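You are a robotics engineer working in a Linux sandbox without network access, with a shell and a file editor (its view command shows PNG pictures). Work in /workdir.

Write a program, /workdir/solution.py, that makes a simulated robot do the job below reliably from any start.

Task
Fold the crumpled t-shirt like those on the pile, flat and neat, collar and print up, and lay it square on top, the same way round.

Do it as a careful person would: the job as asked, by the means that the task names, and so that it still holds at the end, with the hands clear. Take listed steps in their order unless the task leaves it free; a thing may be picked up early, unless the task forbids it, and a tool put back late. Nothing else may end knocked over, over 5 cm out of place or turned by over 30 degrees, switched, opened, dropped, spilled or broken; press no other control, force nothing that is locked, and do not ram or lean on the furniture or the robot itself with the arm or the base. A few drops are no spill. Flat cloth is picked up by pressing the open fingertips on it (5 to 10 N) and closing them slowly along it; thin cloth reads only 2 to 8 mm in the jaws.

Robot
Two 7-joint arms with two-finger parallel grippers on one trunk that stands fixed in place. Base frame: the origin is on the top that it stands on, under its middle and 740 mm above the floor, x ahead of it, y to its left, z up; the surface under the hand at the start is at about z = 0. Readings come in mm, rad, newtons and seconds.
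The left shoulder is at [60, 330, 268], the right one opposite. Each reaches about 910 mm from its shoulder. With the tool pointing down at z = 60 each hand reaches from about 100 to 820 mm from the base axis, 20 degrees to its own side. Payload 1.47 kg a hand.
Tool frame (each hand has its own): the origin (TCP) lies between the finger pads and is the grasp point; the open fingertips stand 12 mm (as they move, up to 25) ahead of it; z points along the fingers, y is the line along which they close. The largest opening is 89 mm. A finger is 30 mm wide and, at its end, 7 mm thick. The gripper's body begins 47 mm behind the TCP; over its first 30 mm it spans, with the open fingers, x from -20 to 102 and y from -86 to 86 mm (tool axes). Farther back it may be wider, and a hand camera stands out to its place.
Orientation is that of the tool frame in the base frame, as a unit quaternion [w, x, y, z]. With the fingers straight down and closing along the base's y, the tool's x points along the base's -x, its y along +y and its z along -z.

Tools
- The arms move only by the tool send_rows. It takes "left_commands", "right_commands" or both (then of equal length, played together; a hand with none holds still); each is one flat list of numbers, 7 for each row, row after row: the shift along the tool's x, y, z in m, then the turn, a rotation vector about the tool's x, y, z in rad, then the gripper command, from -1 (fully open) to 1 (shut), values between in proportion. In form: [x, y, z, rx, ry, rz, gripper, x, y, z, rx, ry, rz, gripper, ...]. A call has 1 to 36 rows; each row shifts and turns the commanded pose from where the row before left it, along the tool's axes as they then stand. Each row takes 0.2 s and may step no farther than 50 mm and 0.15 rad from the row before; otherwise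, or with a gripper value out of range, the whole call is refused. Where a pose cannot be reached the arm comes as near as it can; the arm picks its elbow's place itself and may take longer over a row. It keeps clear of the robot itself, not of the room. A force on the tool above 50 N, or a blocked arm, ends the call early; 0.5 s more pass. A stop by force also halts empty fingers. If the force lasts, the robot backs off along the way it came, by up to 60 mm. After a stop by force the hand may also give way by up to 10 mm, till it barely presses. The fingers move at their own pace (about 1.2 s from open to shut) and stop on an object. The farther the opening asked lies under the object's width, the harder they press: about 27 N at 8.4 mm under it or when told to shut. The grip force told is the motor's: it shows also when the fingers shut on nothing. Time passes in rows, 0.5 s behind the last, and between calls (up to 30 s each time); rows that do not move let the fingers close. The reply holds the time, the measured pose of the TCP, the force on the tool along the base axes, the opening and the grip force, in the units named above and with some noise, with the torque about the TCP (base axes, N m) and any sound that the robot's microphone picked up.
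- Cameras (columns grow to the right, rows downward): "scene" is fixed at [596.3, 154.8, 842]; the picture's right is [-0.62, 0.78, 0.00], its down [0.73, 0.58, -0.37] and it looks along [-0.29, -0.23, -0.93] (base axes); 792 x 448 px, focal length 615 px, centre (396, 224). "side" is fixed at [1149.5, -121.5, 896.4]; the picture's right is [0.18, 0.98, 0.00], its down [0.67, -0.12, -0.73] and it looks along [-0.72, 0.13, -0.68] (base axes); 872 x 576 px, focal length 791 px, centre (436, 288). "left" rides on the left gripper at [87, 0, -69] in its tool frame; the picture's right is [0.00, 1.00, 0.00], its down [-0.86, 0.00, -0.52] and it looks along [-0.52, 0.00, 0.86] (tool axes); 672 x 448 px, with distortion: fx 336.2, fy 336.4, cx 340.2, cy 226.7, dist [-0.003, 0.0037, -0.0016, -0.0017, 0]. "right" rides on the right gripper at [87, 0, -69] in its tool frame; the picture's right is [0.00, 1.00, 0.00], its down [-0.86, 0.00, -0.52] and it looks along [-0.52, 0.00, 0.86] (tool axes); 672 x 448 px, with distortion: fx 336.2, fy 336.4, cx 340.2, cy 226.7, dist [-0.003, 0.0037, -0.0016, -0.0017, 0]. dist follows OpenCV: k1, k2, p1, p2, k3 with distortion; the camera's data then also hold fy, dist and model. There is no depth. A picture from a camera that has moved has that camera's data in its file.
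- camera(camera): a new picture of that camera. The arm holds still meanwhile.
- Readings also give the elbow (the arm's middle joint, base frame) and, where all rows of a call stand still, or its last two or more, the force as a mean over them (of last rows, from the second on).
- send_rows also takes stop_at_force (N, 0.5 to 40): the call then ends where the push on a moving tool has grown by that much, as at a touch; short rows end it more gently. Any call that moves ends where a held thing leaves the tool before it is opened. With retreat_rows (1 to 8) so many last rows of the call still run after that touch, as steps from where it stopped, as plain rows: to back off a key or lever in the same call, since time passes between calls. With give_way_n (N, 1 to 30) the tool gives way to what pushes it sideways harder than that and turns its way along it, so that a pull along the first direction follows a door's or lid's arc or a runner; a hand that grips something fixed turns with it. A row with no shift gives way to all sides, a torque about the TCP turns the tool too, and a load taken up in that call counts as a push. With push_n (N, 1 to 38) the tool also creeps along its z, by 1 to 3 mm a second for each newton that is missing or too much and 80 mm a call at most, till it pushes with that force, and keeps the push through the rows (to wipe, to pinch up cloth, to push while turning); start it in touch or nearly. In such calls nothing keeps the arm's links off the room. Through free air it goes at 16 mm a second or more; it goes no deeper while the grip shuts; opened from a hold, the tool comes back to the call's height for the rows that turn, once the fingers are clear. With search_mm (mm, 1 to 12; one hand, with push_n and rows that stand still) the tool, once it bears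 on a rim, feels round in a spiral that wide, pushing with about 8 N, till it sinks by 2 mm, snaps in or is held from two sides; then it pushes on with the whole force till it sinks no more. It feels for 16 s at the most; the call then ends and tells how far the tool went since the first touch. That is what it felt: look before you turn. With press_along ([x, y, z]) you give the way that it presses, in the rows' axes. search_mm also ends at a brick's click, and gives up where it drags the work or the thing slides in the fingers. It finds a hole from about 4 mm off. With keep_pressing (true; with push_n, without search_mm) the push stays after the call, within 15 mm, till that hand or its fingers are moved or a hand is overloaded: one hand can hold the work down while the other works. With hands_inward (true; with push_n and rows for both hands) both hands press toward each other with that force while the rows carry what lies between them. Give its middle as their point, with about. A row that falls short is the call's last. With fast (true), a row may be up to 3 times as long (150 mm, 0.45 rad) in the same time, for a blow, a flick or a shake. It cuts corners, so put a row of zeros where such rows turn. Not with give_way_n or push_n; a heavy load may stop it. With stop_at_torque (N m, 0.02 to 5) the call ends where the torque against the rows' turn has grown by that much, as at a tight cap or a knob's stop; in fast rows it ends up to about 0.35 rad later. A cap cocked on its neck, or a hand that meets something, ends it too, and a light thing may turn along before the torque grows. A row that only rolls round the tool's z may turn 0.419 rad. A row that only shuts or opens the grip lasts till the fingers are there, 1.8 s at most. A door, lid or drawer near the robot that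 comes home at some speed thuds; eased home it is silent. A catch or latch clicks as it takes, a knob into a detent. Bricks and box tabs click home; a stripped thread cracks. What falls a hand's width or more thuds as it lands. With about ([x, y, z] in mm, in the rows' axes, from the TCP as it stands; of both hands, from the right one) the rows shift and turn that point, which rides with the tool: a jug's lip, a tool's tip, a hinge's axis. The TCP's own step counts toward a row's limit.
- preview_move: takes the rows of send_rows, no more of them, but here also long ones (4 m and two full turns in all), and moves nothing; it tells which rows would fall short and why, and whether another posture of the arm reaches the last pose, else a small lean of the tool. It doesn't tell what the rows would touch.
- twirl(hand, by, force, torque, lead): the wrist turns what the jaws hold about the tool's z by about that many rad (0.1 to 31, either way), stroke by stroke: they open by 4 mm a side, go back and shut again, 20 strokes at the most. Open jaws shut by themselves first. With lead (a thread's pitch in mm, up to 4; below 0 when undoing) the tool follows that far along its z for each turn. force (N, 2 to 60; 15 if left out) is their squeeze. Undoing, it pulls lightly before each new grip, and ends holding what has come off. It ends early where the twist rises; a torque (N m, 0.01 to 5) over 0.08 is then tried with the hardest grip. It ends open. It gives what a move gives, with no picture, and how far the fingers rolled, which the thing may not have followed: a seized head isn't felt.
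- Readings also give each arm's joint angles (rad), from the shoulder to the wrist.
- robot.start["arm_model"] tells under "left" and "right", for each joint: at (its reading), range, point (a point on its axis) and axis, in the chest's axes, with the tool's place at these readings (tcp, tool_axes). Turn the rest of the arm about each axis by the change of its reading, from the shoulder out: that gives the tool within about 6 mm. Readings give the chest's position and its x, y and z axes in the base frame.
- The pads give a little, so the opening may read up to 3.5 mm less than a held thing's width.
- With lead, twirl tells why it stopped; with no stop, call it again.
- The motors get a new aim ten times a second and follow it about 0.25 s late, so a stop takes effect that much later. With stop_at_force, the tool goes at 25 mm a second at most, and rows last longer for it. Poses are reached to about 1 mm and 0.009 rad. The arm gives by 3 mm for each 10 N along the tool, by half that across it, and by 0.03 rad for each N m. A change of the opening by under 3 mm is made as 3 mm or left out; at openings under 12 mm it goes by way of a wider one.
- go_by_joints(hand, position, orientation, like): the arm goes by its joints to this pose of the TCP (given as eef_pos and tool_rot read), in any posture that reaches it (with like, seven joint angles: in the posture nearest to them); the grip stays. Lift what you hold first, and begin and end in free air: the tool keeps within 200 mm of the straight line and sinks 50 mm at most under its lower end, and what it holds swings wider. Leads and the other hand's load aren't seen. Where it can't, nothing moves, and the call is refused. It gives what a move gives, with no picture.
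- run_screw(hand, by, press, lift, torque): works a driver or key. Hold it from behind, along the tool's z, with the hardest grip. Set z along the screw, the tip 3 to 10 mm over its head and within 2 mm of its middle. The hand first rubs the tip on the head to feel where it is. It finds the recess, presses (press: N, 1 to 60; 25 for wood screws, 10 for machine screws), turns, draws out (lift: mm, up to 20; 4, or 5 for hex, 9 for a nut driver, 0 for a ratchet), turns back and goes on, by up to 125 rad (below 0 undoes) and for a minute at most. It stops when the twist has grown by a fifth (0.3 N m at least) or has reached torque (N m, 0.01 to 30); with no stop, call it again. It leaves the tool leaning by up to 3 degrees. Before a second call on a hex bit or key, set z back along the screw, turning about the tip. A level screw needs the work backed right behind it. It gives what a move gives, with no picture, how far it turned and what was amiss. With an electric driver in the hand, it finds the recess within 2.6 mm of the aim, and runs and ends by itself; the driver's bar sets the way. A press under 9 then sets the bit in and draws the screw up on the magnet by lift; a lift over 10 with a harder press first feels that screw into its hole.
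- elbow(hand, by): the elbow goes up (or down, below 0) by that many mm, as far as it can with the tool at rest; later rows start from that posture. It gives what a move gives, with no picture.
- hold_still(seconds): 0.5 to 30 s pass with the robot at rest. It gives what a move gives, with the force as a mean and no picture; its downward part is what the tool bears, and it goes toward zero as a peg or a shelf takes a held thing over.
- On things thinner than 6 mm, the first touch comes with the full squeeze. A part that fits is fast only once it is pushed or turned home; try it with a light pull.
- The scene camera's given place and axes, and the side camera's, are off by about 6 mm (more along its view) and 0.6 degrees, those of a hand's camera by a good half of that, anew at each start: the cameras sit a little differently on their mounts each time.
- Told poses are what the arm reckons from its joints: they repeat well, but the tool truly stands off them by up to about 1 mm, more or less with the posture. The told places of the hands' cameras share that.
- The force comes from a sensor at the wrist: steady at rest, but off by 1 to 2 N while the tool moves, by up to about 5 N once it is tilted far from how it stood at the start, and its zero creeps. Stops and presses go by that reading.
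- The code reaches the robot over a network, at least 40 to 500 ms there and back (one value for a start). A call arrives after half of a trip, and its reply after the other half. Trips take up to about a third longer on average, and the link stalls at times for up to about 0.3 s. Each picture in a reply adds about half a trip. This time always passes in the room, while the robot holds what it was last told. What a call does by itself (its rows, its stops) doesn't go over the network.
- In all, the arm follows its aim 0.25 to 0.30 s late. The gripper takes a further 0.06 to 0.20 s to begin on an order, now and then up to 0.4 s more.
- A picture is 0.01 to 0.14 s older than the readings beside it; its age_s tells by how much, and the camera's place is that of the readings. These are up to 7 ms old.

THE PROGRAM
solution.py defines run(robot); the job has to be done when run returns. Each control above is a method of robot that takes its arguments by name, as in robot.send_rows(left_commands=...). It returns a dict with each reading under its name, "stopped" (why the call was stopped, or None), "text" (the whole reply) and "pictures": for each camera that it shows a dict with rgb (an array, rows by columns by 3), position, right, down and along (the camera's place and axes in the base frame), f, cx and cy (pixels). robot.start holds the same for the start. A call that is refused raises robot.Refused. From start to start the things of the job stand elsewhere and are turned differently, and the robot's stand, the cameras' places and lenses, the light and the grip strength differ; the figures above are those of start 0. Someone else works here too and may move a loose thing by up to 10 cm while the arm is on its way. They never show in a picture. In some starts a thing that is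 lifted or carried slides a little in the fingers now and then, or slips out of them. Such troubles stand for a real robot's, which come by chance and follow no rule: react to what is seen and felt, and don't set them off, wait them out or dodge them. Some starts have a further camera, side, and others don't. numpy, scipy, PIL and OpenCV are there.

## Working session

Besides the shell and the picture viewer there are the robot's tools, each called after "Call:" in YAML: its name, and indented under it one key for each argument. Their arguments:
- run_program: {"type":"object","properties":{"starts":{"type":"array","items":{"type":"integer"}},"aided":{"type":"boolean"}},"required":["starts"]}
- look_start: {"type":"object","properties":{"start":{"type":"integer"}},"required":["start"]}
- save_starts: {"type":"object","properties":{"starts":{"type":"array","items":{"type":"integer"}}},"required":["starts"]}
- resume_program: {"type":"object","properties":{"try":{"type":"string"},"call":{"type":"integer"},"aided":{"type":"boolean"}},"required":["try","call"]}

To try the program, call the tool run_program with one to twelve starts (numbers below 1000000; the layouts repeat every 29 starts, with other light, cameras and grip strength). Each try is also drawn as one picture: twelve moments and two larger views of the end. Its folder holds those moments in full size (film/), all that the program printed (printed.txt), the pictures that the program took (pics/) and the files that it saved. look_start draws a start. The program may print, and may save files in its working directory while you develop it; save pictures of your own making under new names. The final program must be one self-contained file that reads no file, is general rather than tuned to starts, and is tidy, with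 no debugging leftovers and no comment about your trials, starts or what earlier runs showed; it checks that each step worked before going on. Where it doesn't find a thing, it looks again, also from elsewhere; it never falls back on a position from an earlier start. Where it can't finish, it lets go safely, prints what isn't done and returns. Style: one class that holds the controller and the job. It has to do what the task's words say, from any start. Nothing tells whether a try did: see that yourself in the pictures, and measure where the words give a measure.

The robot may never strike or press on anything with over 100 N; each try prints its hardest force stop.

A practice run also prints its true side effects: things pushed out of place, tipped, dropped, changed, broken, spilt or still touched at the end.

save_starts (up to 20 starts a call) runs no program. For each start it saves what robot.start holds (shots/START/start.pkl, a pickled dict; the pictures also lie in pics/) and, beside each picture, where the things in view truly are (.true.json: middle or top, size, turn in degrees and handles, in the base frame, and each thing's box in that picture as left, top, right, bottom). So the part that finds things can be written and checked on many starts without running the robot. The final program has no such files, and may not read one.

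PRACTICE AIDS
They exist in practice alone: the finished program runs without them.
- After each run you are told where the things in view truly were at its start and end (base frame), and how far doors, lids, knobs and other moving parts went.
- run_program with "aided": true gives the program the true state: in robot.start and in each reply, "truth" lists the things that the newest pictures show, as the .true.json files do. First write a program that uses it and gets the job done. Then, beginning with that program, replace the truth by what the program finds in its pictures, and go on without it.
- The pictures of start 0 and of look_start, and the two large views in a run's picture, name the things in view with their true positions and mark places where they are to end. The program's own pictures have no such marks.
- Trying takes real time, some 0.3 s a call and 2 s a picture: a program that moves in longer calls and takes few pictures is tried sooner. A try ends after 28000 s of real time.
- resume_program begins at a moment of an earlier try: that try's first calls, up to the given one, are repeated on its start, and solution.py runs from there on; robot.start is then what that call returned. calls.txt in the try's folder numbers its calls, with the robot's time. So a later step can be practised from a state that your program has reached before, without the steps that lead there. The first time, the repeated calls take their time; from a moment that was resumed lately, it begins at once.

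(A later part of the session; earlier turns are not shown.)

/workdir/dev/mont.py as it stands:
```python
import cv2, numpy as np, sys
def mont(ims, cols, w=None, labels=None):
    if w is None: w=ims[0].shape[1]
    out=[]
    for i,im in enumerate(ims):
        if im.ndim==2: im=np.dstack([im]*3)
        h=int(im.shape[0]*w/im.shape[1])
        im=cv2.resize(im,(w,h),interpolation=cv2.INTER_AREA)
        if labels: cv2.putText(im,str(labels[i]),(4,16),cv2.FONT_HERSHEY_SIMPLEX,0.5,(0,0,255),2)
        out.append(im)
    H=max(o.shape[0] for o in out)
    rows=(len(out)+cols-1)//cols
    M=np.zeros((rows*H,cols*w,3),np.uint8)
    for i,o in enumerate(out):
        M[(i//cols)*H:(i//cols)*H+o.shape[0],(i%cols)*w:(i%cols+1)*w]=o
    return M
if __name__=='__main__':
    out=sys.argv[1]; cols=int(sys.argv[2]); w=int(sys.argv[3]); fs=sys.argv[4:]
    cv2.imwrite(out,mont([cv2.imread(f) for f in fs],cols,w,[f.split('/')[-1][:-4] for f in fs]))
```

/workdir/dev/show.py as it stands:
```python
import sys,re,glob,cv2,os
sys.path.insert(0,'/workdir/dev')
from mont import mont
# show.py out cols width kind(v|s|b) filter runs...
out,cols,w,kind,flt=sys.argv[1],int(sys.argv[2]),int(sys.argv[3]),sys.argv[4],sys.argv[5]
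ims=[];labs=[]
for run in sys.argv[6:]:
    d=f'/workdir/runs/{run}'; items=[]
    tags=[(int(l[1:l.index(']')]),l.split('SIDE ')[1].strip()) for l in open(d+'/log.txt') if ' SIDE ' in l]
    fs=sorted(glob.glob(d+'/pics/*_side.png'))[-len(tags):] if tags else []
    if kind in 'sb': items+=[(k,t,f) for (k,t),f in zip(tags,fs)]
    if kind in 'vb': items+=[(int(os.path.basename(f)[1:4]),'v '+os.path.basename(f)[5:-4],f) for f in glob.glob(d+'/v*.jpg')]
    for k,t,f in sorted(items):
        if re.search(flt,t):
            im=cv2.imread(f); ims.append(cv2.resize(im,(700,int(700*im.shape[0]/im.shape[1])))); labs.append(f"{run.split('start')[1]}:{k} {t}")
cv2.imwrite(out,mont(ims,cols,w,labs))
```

View /tmp/a.png

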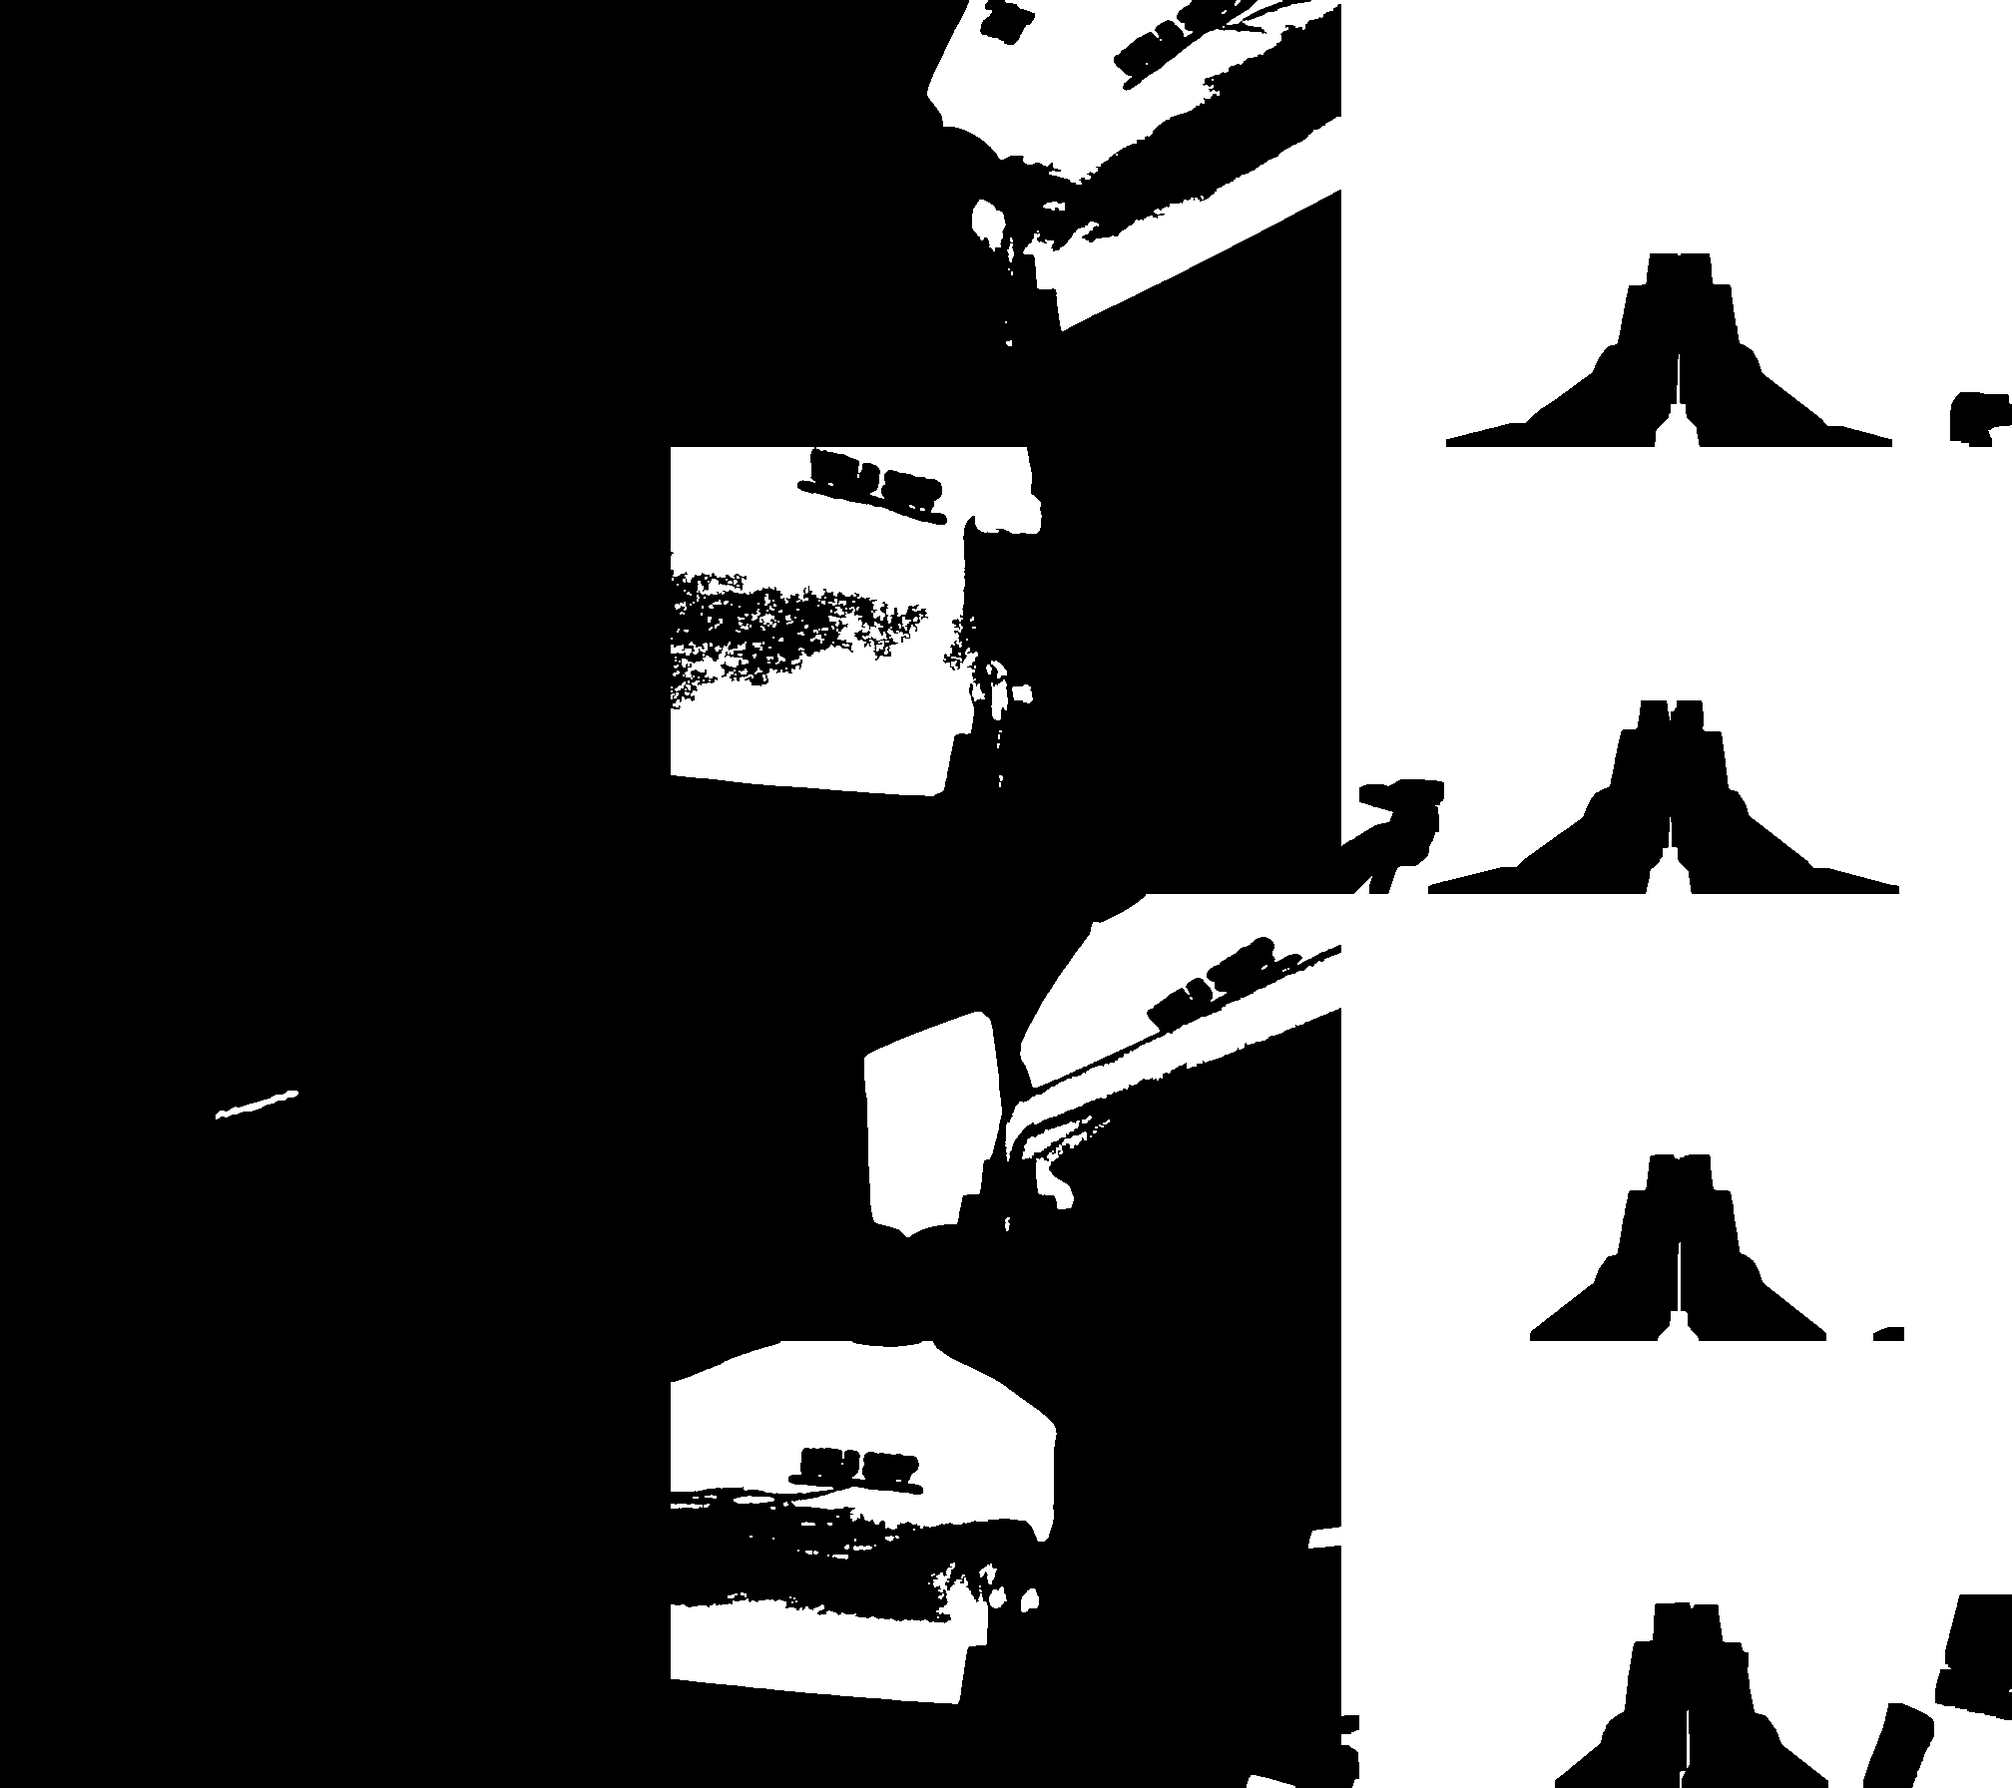

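```bash
cd /workdir; for n in 10 16 24 28 30 47 55; do echo "== $n"; grep -E "STRETCH|FIND_HEM|=====|FAILED" runs/023_start$n/log.txt | sed -E 's/ w=[0-9]+//; s/\[([0-9]+)\] t=[0-9]+ +/\1:/; s/===== //; s/STRETCH /S/; s/FIND_HEM /HEM/' | tr '\n' ' ' | cut -c1-1200; echo; done; cat /tmp/l.py
```

```text
== 10
0:survey 4:take_lobe 10:slide_pile 21:take_lowest 29:S691.2 29:take_tip 41:S599.6 41:take_hem 49:HEM[(225, -18), '-178.8deg'] 55:HEM[(225, -19), '-178.4deg'] 58:lay_out 60:S438.1 68:halve 80:FAILED a pinch stays empty 81:recover 84:take_lowest 92:S567.6 93:take_lowest 101:S691.8 101:take_tip 113:S471.3 113:take_tip 125:S534.1 126:take_lowest 

== 16
0:survey 4:take_lobe 10:take_lowest 18:S717.9 18:take_tip 30:S637.5 30:take_hem 38:HEM[(343, 63), '-8.0deg'] 44:HEM[(344, 70), '-7.4deg'] 47:lay_out 49:S670.7 49:FAILED the hands don't hold the hem 50:recover 53:take_lowest 61:S688.8 61:take_tip 73:S670.1 73:take_hem 81:HEMNone 82:take_lowest 90:S669.7 91:take_lowest 99:S699.3 99:take_tip 111:S354.9 112:take_lowest 120:S700.9 120:take_tip 

== 24
0:survey 4:take_lobe 10:take_lowest 18:S711.9 18:take_tip 30:S614.8 30:take_hem 38:HEM[(214, -101), '-171.9deg'] 44:HEM[(214, -98), '-172.2deg'] 47:lay_out 48:FAILED the cloth left the right hand 49:recover 52:take_lowest 60:S701.3 60:take_tip 72:S503.6 72:take_tip 84:S615.8 84:take_hem 92:HEMNone 93:take_lowest 101:S729.6 101:take_tip 113:S632.9 113:take_hem 121:HEM[(226, -71), '-175.7deg'] 127:HEM[(225, -70), '-175.3deg'] 133:lay_out 135:S408.4 140:FAILED the shirt doesn't come to lie with its print up 141:recover 

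== 28
0:survey 4:take_lobe 10:take_lowest 18:S718.4 18:take_tip 30:S620.6 30:take_hem 38:HEM[(272, -84), '-166.3deg'] 44:HEM[(277, -91), '-165.6deg'] 46:lay_out 48:S406.4 53:FAILED the shirt doesn't come to lie with its print up 54:recover 57:take_lowest 65:S701.9 65:take_tip 77:S486.9 77:take_tip 89:S531.8 90:take_lowest 98:S697.1 98:take_tip 110:S624.0 110:take_hem 118:HEM[(245, -86), '-174.8deg'] 124:HEM[(251, -105), '-173.2deg'] 127:lay_out 129:S411.2 134:FAILED the shirt doesn't come to lie with its print up 135:recover 138:take_lowest 146:S654.2 

== 30
0:survey 4:take_lobe 10:slide_pile 21:take_lowest 29:S715.0 29:take_tip 41:S653.4 41:take_hem 49:HEMNone 50:take_lowest 58:S716.4 58:take_tip 70:S594.0 70:take_hem 78:HEM[(227, 122), '-170.1deg'] 84:HEM[(231, 120), '-170.5deg'] 93:lay_out 95:S394.5 103:halve 110:S482.0 115:draw_pile 125:tuck 131:FAILED the cloth left the left hand 132:recover 138:take_lobe 147:slide_pile 

== 47
0:survey 4:take_lobe 10:take_lowest 18:S635.4 19:take_lowest 27:S728.5 27:take_tip 39:S627.6 39:take_hem 47:HEM[(488, 23), '-27.4deg'] 53:HEM[(489, 25), '-27.2deg'] 55:lay_out 57:S439.6 62:FAILED the shirt doesn't come to lie with its print up 63:recover 66:take_lowest 74:S702.1 74:take_tip 86:S496.5 86:take_tip 98:S481.2 99:take_lowest 107:S729.1 107:take_tip 

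== 55
0:survey 4:take_lobe 10:take_lowest 18:S718.3 18:take_tip 30:S633.8 30:take_hem 38:HEM[(434, -137), '-141.8deg'] 44:HEM[(441, -140), '-140.2deg'] 46:lay_out 48:S441.5 53:FAILED the shirt doesn't come to lie with its print up 54:recover 57:take_lowest 65:S712.5 65:take_tip 77:S428.6 77:take_tip 89:S506.7 90:take_lowest 98:S694.0 98:take_tip 110:S512.3 111:take_lowest 119:S665.1 120:take_lowest 128:S689.5 128:take_tip 

import re,sys
L=open(f'/workdir/runs/{sys.argv[1]}/log.txt').read().split('\n'); a,b=int(sys.argv[2]),int(sys.argv[3]); q=len(sys.argv)>4
for l in L:
    m=re.match(r'\[(\d+)\] t=(\d+) w=(\d+) (.*)',l)
    if not m or not a<=int(m[1])<=b: continue
    s=m[4].strip()
    if s.startswith('variant'): continue
    if s.startswith('truth'): s=s[:s.index('{')]
    if not q: s=re.sub(r' q=\[.*?\]','',s); s=re.sub(r' F=\[.*?\]','',s)
    print(m[1],'t',m[2],s[:330 if q else 190].replace(', ',','))
```

```bash
cd /workdir; python3 dev/show.py /tmp/a.png 5 400 v 'take_tip|take_lowest' 023_start28 023_start47 023_start10; python3 -c "
import cv2; print(cv2.imread('/tmp/a.png').shape)"
```

```text
(1500, 2000, 3)
```

View /tmp/a.png

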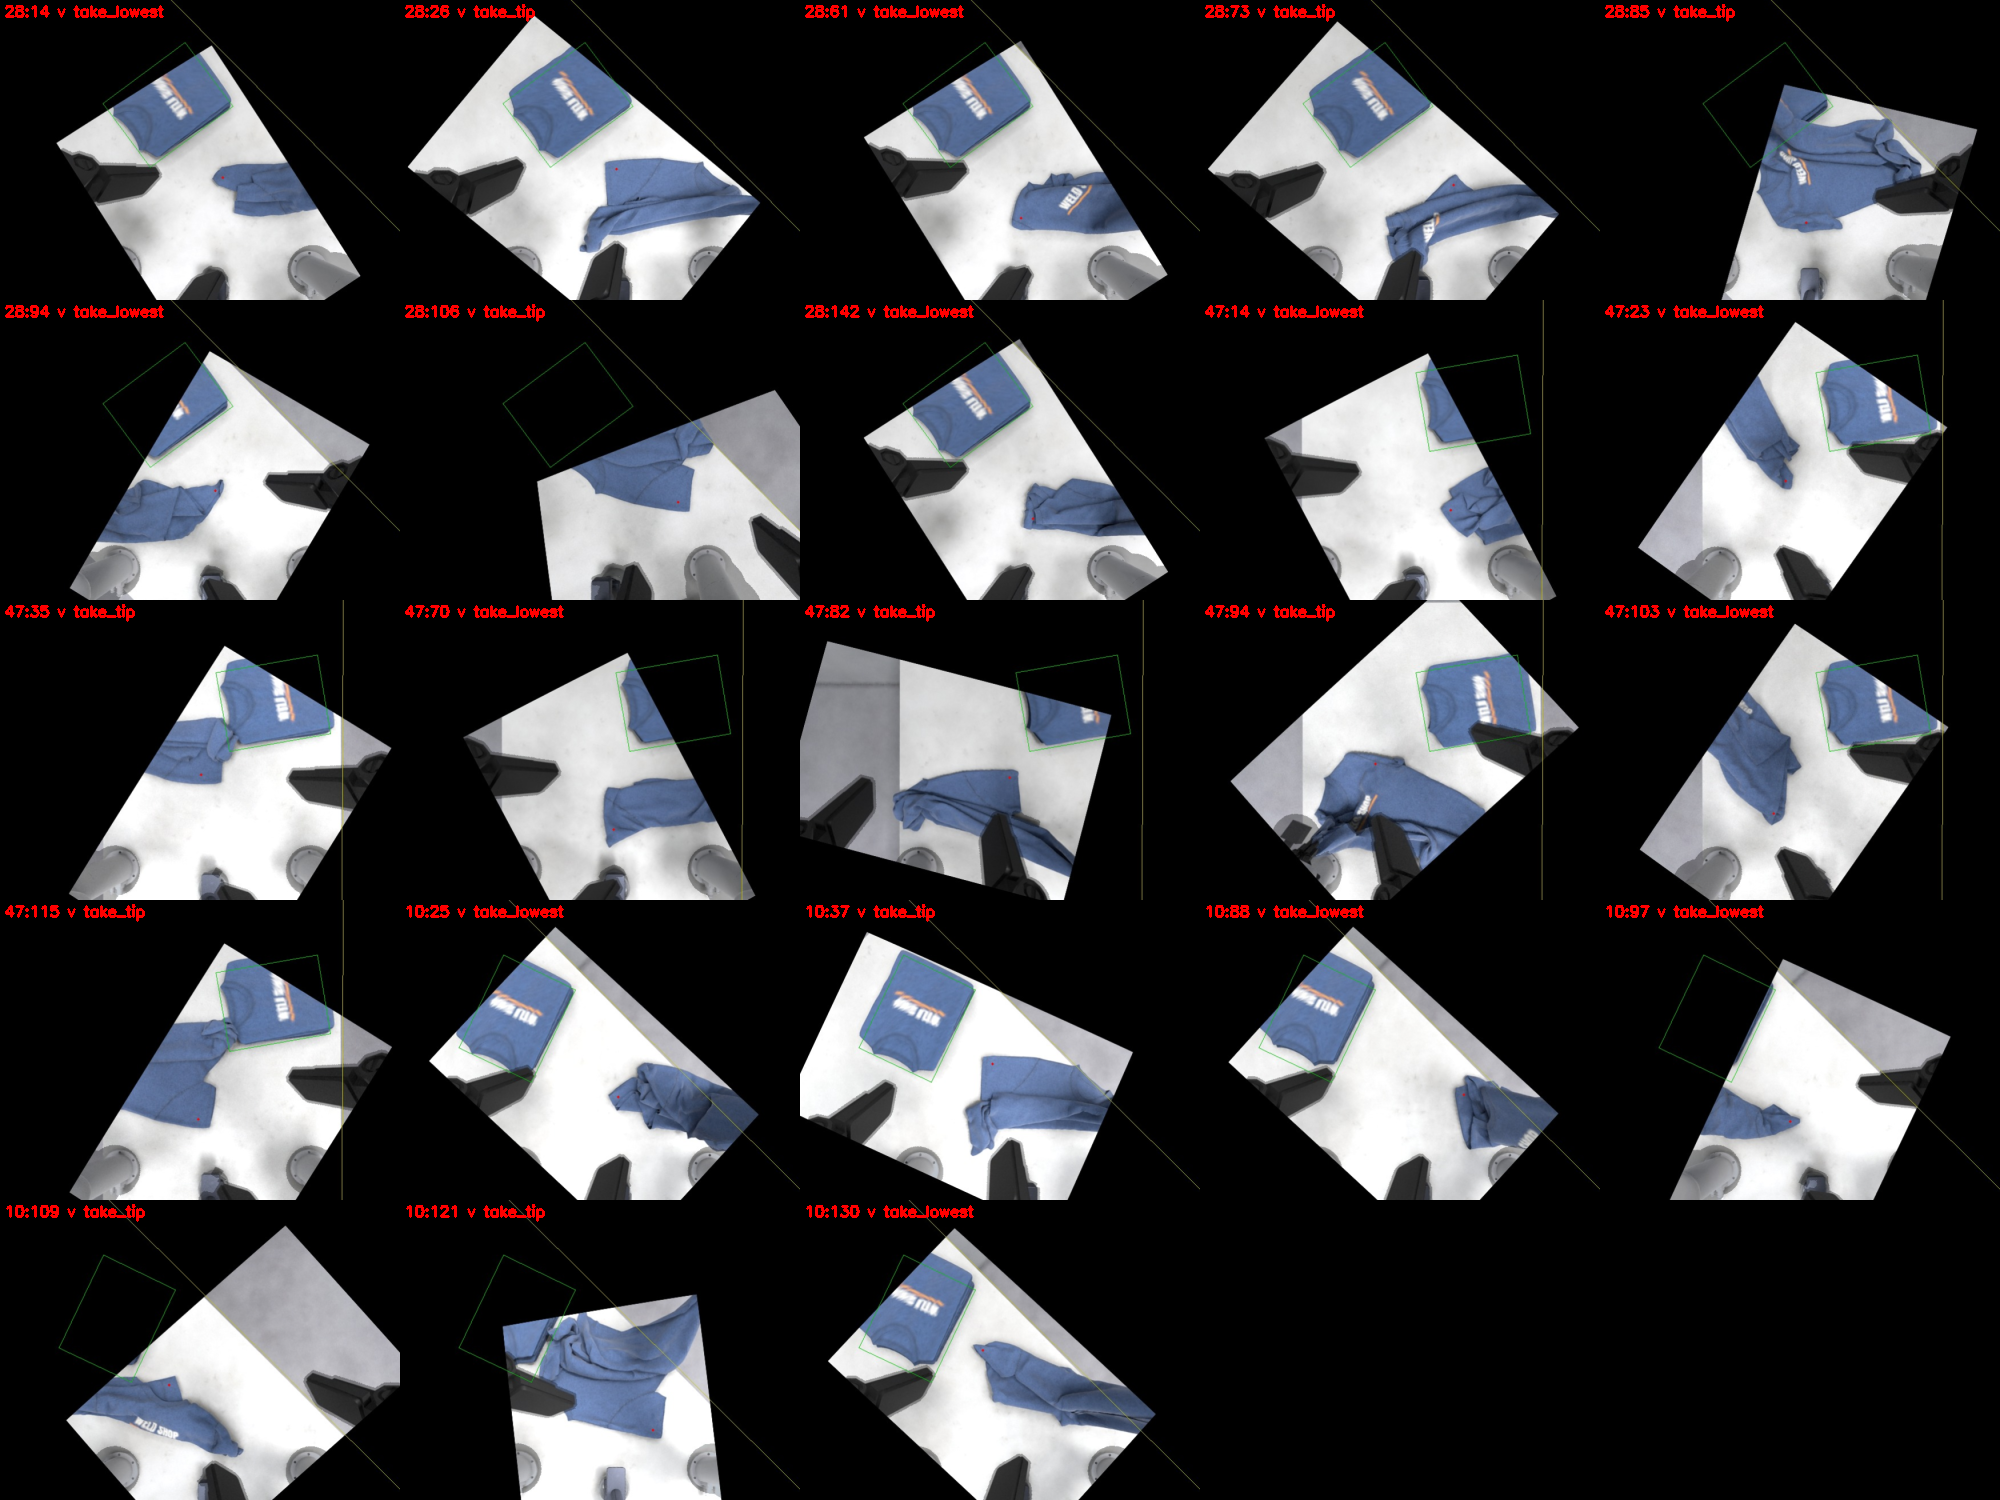

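```bash
cd /workdir; python3 /tmp/l.py 023_start10 68 81 q | cut -c1-300; echo; python3 /tmp/l.py 023_start24 44 49 q| cut -c1-300; echo;  python3 /tmp/l.py 023_start30 125 132 q| cut -c1-300; echo;  python3 /tmp/l.py 023_start16 44 49 q| cut -c1-300
```

```text
68 t 178 send  |l [215,394,124,-36,-13,-5] w=50.1 F=[0.1,-0.1,-0.3] q=[-0.1,-0.8,-0.3,2.9,-0.2,1.3,-0.8] |r [140,-24,124,19,0,0] w=49.6 F=[0.4,0.1,0.2] q=[0.6,-0.5,0.7,2.7,0.4,0.9,0.7]
68 t 178 ===== halve
69 t 182 send  |l [389,292,436,-7,31,-4] w=88.8 F=[0.0,0.3,0.4] q=[-0.1,-0.9,0.1,2.3,0.2,1.2,-0.2] |r [406,-79,436,35,25,18] w=88.5 F=[0.2,0.3,0.4] q=[0.5,-0.6,0.1,2.1,0.1,1.1,-0.1]
70 t 182 truth [[208,417,14],[128,-16,2],[524,-135,15],[593,357,40]] [675,75,2] 
71 t 182 truth [[208,417,14],[128,-16,2],[524,-135,15],[593,357,40]] [675,75,2] 
71 t 182 PRINTS []
71 t 182 FIND_PILE False
71 t 182 PRINTS [[(467,123),'-13.6deg']]
71 t 182 BAY [(559,196),'154.2deg']
71 t 182 PLAN [25.7,[(294,-126),'12.0deg']]
71 t 182 PINCH {'l': (381,364),'r': (294,-51)} [78.2,{'l': (137,65),'r': (228,-365)}] {'opening': 42}
72 t 188 send  |l [381,363,56,-102,0,0] w=41.7 F=[-0.3,0.2,-0.2] q=[0.3,-0.2,-0.4,2.8,-0.1,0.6,-1.8] |r [294,-52,16,-101,0,0] w=42.0 F=[0.7,-0.1,0.1] q=[-0.3,0.1,1.1,2.6,-0.2,0.5,2.8]
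73 t 192 send  |l [381,363,27,-102,0,0] w=0.0 F=[-0.2,0.5,0.2] q=[0.3,-0.1,-0.4,2.8,-0.1,0.5,-1.8] |r [295,-50,3,-101,1,0] w=3.9 F=[-1.2,-1.0,10.7] q=[-0.2,0.2,1.0,2.6,-0.4,0.4,2.9]
74 t 193 send  |l [381,363,27,-102,0,0] w=42.0 F=[-1.4,0.6,0.2] q=[0.3,-0.1,-0.4,2.8,-0.1,0.5,-1.8] |r [295,-50,3,-101,1,0] w=3.6 F=[-1.2,-1.0,9.7] q=[-0.2,0.2,1.0,2.6,-0.4,0.4,2.9]
75 t 195 send  |l [378,352,56,-102,0,0] w=54.0 F=[0.2,0.3,-0.2] q=[0.3,-0.2,-0.4,2.8,-0.1,0.6,-1.7] |r [295,-50,3,-101,1,0] w=3.6 F=[-1.2,-0.8,9.9] q=[-0.2,0.2,1.0,2.6,-0.4,0.4,2.9]
76 t 199 send  |l [378,352,31,-102,0,0] w=0.0 F=[-0.1,0.0,-0.4] q=[0.3,-0.1,-0.4,2.8,-0.1,0.5,-1.8] |r [295,-50,3,-101,1,0] w=3.6 F=[-1.1,-1.1,9.9] q=[-0.2,0.2,1.0,2.6,-0.4,0.4,2.9]
77 t 201 send  |l [378,352,31,-102,0,0] w=53.5 F=[-1.5,0.4,0.2] q=[0.3,-0.1,-0.4,2.8,-0.1,0.5,-1.8] |r [295,-50,3,-101,1,0] w=3.6 F=[-0.9,-0.9,10.1] q=[-0.2,0.2,1.0,2.6,-0.4,0.4,2.9]
78 t 202 send  |l [377,340,57,-102,0,0] w=66.4 F=[0.0,-0.2,-0.1] q=[0.3,-0.3,-0.3,2.8,-0.1,0.6,-1.7] |r [295,-50,3,-101,1,0] w=3.6 F=[-1.1,-1.1,10.1] q=[-0.2,0.2,1.0,2.6,-0.4,0.4,2.9]
79 t 206 send  |l [376,340,20,-102,0,0] w=0.0 F=[-0.1,0.2,-0.5] q=[0.3,-0.1,-0.4,2.8,-0.1,0.4,-1.7] |r [295,-50,3,-101,1,0] w=3.6 F=[-0.8,-0.7,9.9] q=[-0.2,0.2,1.0,2.6,-0.4,0.4,2.9]
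80 t 208 send  |l [376,340,20,-102,0,0] w=65.5 F=[-1.8,0.0,-0.3] q=[0.3,-0.1,-0.4,2.8,-0.1,0.4,-1.7] |r [295,-50,3,-101,1,0] w=3.6 F=[-1.0,-0.8,9.7] q=[-0.2,0.2,1.0,2.6,-0.4,0.4,2.9]
80 t 208 FAILED a pinch stays empty
81 t 208 truth [[246,419,16],[135,-7,2],[503,-151,15],[623,355,40]] [678,55,2] 
81 t 208 SIDE halve failed
81 t 208 ===== recover

44 t 113 truth [[181,137,4],[247,-319,2],[568,-193,1],[510,105,14]] [486,-122,15] 
44 t 113 FIND_HEM [(214,-98),'-172.2deg']
44 t 113 PINCH {'r': (281,-309),'l': (220,120)} [-82.2] {}
45 t 120 send  |l [220,119,18,98,-1,10] w=42.4 F=[-0.1,0.0,0.2] q=[-0.4,-1.4,1.5,2.7,1.2,1.4,1.8] |r [281,-308,24,-82,5,-37] w=42.0 F=[0.6,-0.1,0.7] q=[-0.3,-0.3,1.1,2.9,-0.5,0.8,2.5]
46 t 125 send  |l [220,118,5,98,-1,10] w=3.6 F=[0.3,0.0,5.8] q=[-0.4,-1.3,1.6,2.7,1.3,1.4,1.8] |r [281,-308,25,-82,6,-38] w=42.0 F=[0.5,-0.1,0.7] q=[-0.3,-0.3,1.1,2.9,-0.5,0.8,2.5]
47 t 138 send  |l [220,118,5,98,-1,10] w=3.6 F=[0.3,0.1,5.8] q=[-0.4,-1.3,1.6,2.7,1.3,1.4,1.8] |r [281,-307,12,-82,5,-37] w=1.5 F=[0.3,0.2,5.0] q=[-0.5,-0.2,1.1,2.9,-0.6,0.8,2.6]
47 t 138 ===== lay_out
47 t 138 PLAN [19.5,[(462,-60),'14.0deg']]
48 t 143 send  |l [329,105,558,-40,2,-1] w=3.6 F=[0.0,-0.1,-1.2] q=[-0.2,-0.1,0.8,1.0,0.1,2.2,-0.1] |r [329,-305,559,6,0,0] w=0.0 F=[0.1,0.1,1.0] q=[0.3,-0.3,-0.1,1.2,-0.1,2.2,0.1]
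48 t 143 FAILED the cloth left the right hand
49 t 143 truth [[352,97,537],[329,178,136],[462,-141,4],[343,97,32]] [385,21,2] 
49 t 143 SIDE lay_out failed
49 t 143 ===== recover

125 t 306 truth [[361,235,2],[385,-106,-152],[324,-205,-205],[265,240,11]] [499,28,2] 
125 t 306 pile {'name': 'folded blue t-shirt','centre': [450.0,372.0,29.0],'size': [286.0,372.0,20.0],'yaw': 40.0,'tilt': 0,'foot_top_z': [20.0,39.0]}
125 t 306 SIDE draw_pile end
125 t 306 ===== tuck
126 t 309 send  |l [256,159,435,-41,20,-18] w=88.8 F=[-0.6,-0.3,0.9] q=[0.7,-1.1,0.0,2.3,0.0,1.4,-0.0] |r [281,-192,436,32,20,12] w=88.8 F=[0.4,-0.1,0.0] q=[0.1,-1.0,0.2,2.2,0.3,1.5,-0.3]
127 t 309 truth [[361,235,2],[385,-106,-152],[324,-205,-205],[265,240,11]] [499,28,2] 
128 t 309 truth [[361,235,2],[385,-106,-152],[324,-205,-205],[265,240,11]] [499,28,2] 
128 t 309 PRINTS [[(469,340),'130.4deg']]
128 t 309 FIND_PILE True
128 t 309 PRINTS [[(304,-30),'16.7deg']]
128 t 309 SHEAR 0.8
128 t 309 BORDER [150.1,'-1.2deg',1.9]
128 t 309 SQUARED [[(304,-30),'15.5deg'],-150.1]
128 t 309 PINCH {'l': (406,137),'r': (141,63)} [15.5,{'l': (279,384),'r': (458,175)}] {'opening': 62,'force': 8,'thickness': 12,'least': 4.4}
129 t 313 send  |l [406,138,22,16,0,0] w=62.0 F=[-0.3,-0.4,0.8] q=[0.3,0.1,0.2,2.5,-0.0,0.5,0.8] |r [139,61,22,16,0,0] w=62.0 F=[0.0,-0.4,-0.5] q=[-0.3,-0.9,1.7,2.4,1.2,1.0,0.3]
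130 t 316 send stopped in row 6 (right hand): the arm was blocked (forearm on the rob |l [407,137,3,16,0,0] w=52.0 F=[-0.9,0.5,3.6] q=[0.3,0.2,0.2,2.5,-0.1,0.5,0.8] |r [138,63,5,16,0,1] w=52.0 F=[0.7,-0.5,2.0] q=[-0.4,-0.9,1.8,2.4,1.2,1.0,0.3]
131 t 318 send  |l [425,70,199,15,0,0] w=0.0 F=[-0.2,0.1,0.4] q=[0.4,-0.1,0.2,2.1,0.0,1.1,0.9] |r [156,-4,200,16,0,0] w=0.0 F=[0.1,0.2,-0.3] q=[0.0,-0.9,1.0,2.4,0.8,1.4,0.3]
131 t 318 FAILED the cloth left the left hand
132 t 318 truth [[362,234,2],[385,-106,-152],[323,-205,-205],[265,239,11]] [499,28,2] 
132 t 318 SIDE tuck failed
132 t 318 ===== recover

44 t 111 truth [[362,320,3],[312,-138,2],[100,-90,50],[359,326,3]] [215,55,22] 
44 t 111 FIND_HEM [(344,70),'-7.4deg']
44 t 111 PINCH {'l': (323,338),'r': (283,-133)} [82.6] {}
45 t 118 send  |l [321,337,20,83,-2,-15] w=42.0 F=[-0.1,-0.1,0.7] q=[-0.3,-0.2,0.2,2.9,0.5,0.6,0.8] |r [282,-133,15,-97,0,0] w=42.5 F=[-0.2,0.1,-0.2] q=[-0.5,-0.5,1.4,2.8,0.9,0.7,1.8]
46 t 122 send  |l [322,337,8,83,-2,-15] w=4.8 F=[-0.7,-1.0,8.2] q=[-0.3,-0.2,0.2,2.9,0.5,0.6,0.8] |r [283,-133,16,-97,0,0] w=42.5 F=[0.0,0.2,0.5] q=[-0.5,-0.5,1.4,2.8,0.9,0.7,1.8]
47 t 131 send  |l [322,337,8,83,-2,-15] w=4.8 F=[-0.9,-0.8,8.4] q=[-0.3,-0.2,0.2,2.9,0.5,0.6,0.8] |r [285,-132,4,-97,0,0] w=4.3 F=[-0.2,1.2,6.5] q=[-0.6,-0.5,1.5,2.8,0.9,0.6,1.8]
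47 t 131 ===== lay_out
47 t 131 PLAN [10.1,[(468,66),'-14.0deg']]
48 t 136 send  |l [352,316,557,-3,0,0] w=4.3 F=[0.0,-0.6,-0.3] q=[-0.0,-0.2,0.0,1.2,0.0,2.2,-0.0] |r [352,-137,556,34,1,1] w=4.3 F=[0.1,0.2,-0.8] q=[0.1,-0.1,0.4,1.0,0.1,2.2,-0.0]
49 t 142 send stopped in row 6 (left hand): the force on the tool changed by as much |l [351,425,556,-3,0,0] w=4.8 F=[-0.2,-3.0,-0.1] q=[-0.1,-0.2,-0.2,1.1,-0.0,2.2,-0.3] |r [352,-246,557,34,0,0] w=4.8 F=[0.0,3.1,-0.5] q=[-0.0,-0.2,0.2,1.2,0.1,2.2,-0.4]
49 t 142 STRETCH 670.7
49 t 142 FAILED the hands don't hold the hem
```

```bash
cd /workdir; python3 - <<'P'
import cv2,glob,sys
sys.path.insert(0,'dev')
from mont import mont
it=[('10','v07*halve*'),('16','v044*'),('24','v044*'),('30','v12*tuck*'),('30','v037*'),('30','v066*')]
ims=[];l=[]
for n,g in it:
    for f in glob.glob(f'runs/023_start{n}/{g}'): ims.append(cv2.imread(f)); l.append(n+' '+f.split('/')[-1])
cv2.imwrite('/tmp/a.png',mont(ims,3,700,l))
P
```

```text
(no output)
```

View /tmp/a.png

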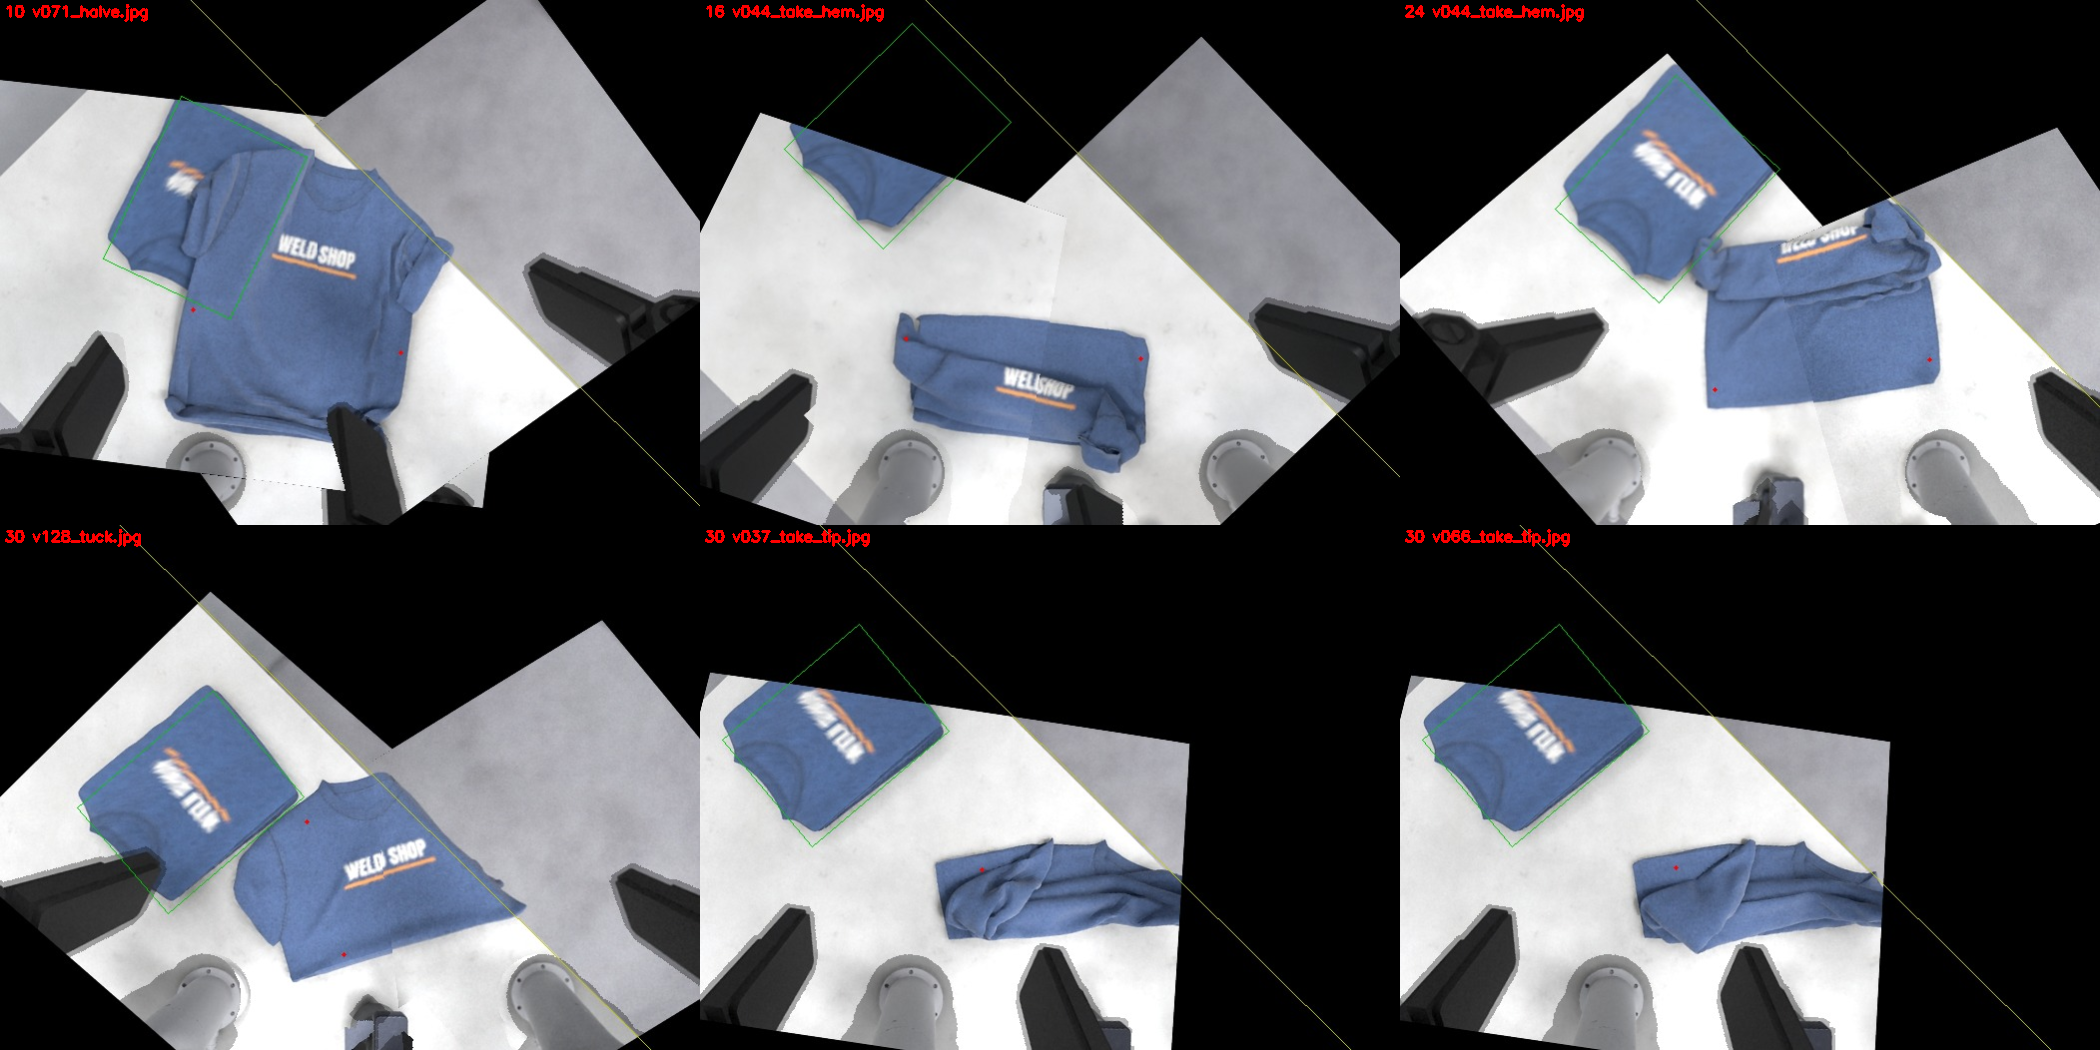

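```bash
cd /workdir; python3 /tmp/l.py 023_start16 30 43 | cut -c1-220; python3 dev/show.py /tmp/a.png 6 340 v 'take_hem' 023_start3 023_start4 023_start8 023_start10 023_start16 023_start24 023_start28 023_start30 023_start36 023_start40 023_start47 023_start55;  python3 -c "
import cv2; print(cv2.imread('/tmp/a.png').shape)"
```

```text
30 t 89 send stopped in row 5 (right hand): the force on the tool changed by as muc |l [351,410,556,-2,0,0] w=4.1 |r [351,-228,557,33,0,0] w=4.1
30 t 89 STRETCH 637.5
30 t 89 ===== take_hem
30 t 89 PLAN [0.3,[(378,84),'-2.0deg']]
30 t 89 PLAN [0.4,[(300,84),'176.0deg']]
31 t 91 send  |l [449,394,576,-4,11,2] w=3.6 |r [427,-231,575,32,8,2] w=4.1
32 t 91 truth [[411,305,81],[394,-150,103],[415,-239,564],[477,385,574]] [421,69,429] 
32 t 91 SIDE take_hem hang
33 t 94 send  |l [208,404,334,-4,0,0] w=3.6 |r [188,-222,334,31,0,0] w=4.1
33 t 94 NOOK [309.3,307.4,120.0,-5.2,0.0,0.0]
33 t 94 NOOK [159.2,-122.8,200.0,64.4,0.0,0.0]
34 t 97 send  |l [310,308,121,-5,0,0] w=3.6 |r [160,-123,200,64,0,0] w=4.1
35 t 98 send  |l [310,308,121,-5,0,0] w=60.5 |r [160,-124,200,64,0,0] w=4.1
36 t 100 send  |l [310,309,213,-5,0,0] w=60.5 |r [160,-123,200,64,0,0] w=4.1
37 t 102 send  |l [282,148,401,-39,24,-20] w=88.8 |r [160,-124,200,64,0,0] w=4.1
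38 t 102 truth [[362,320,3],[312,-138,2],[154,-139,191],[359,326,3]] [216,55,21] 
38 t 102 FIND_HEM [(343,63),'-8.0deg']
38 t 102 NOOK [127.6,-66.7,120.0,75.6,0.0,0.0]
39 t 105 send  |l [282,148,401,-39,24,-20] w=88.8 |r [127,-67,119,76,0,0] w=4.1
40 t 107 send  |l [282,148,401,-39,24,-20] w=88.8 |r [127,-67,120,76,0,0] w=60.5
41 t 108 send  |l [282,148,401,-39,24,-20] w=88.8 |r [127,-67,212,76,0,0] w=60.5
42 t 111 send  |l [306,246,435,-19,23,-8] w=88.8 |r [265,-134,436,43,23,22] w=88.8
43 t 111 truth [[362,320,3],[312,-138,2],[100,-90,50],[359,326,3]] [215,55,22] 
(1530, 2040, 3)
```

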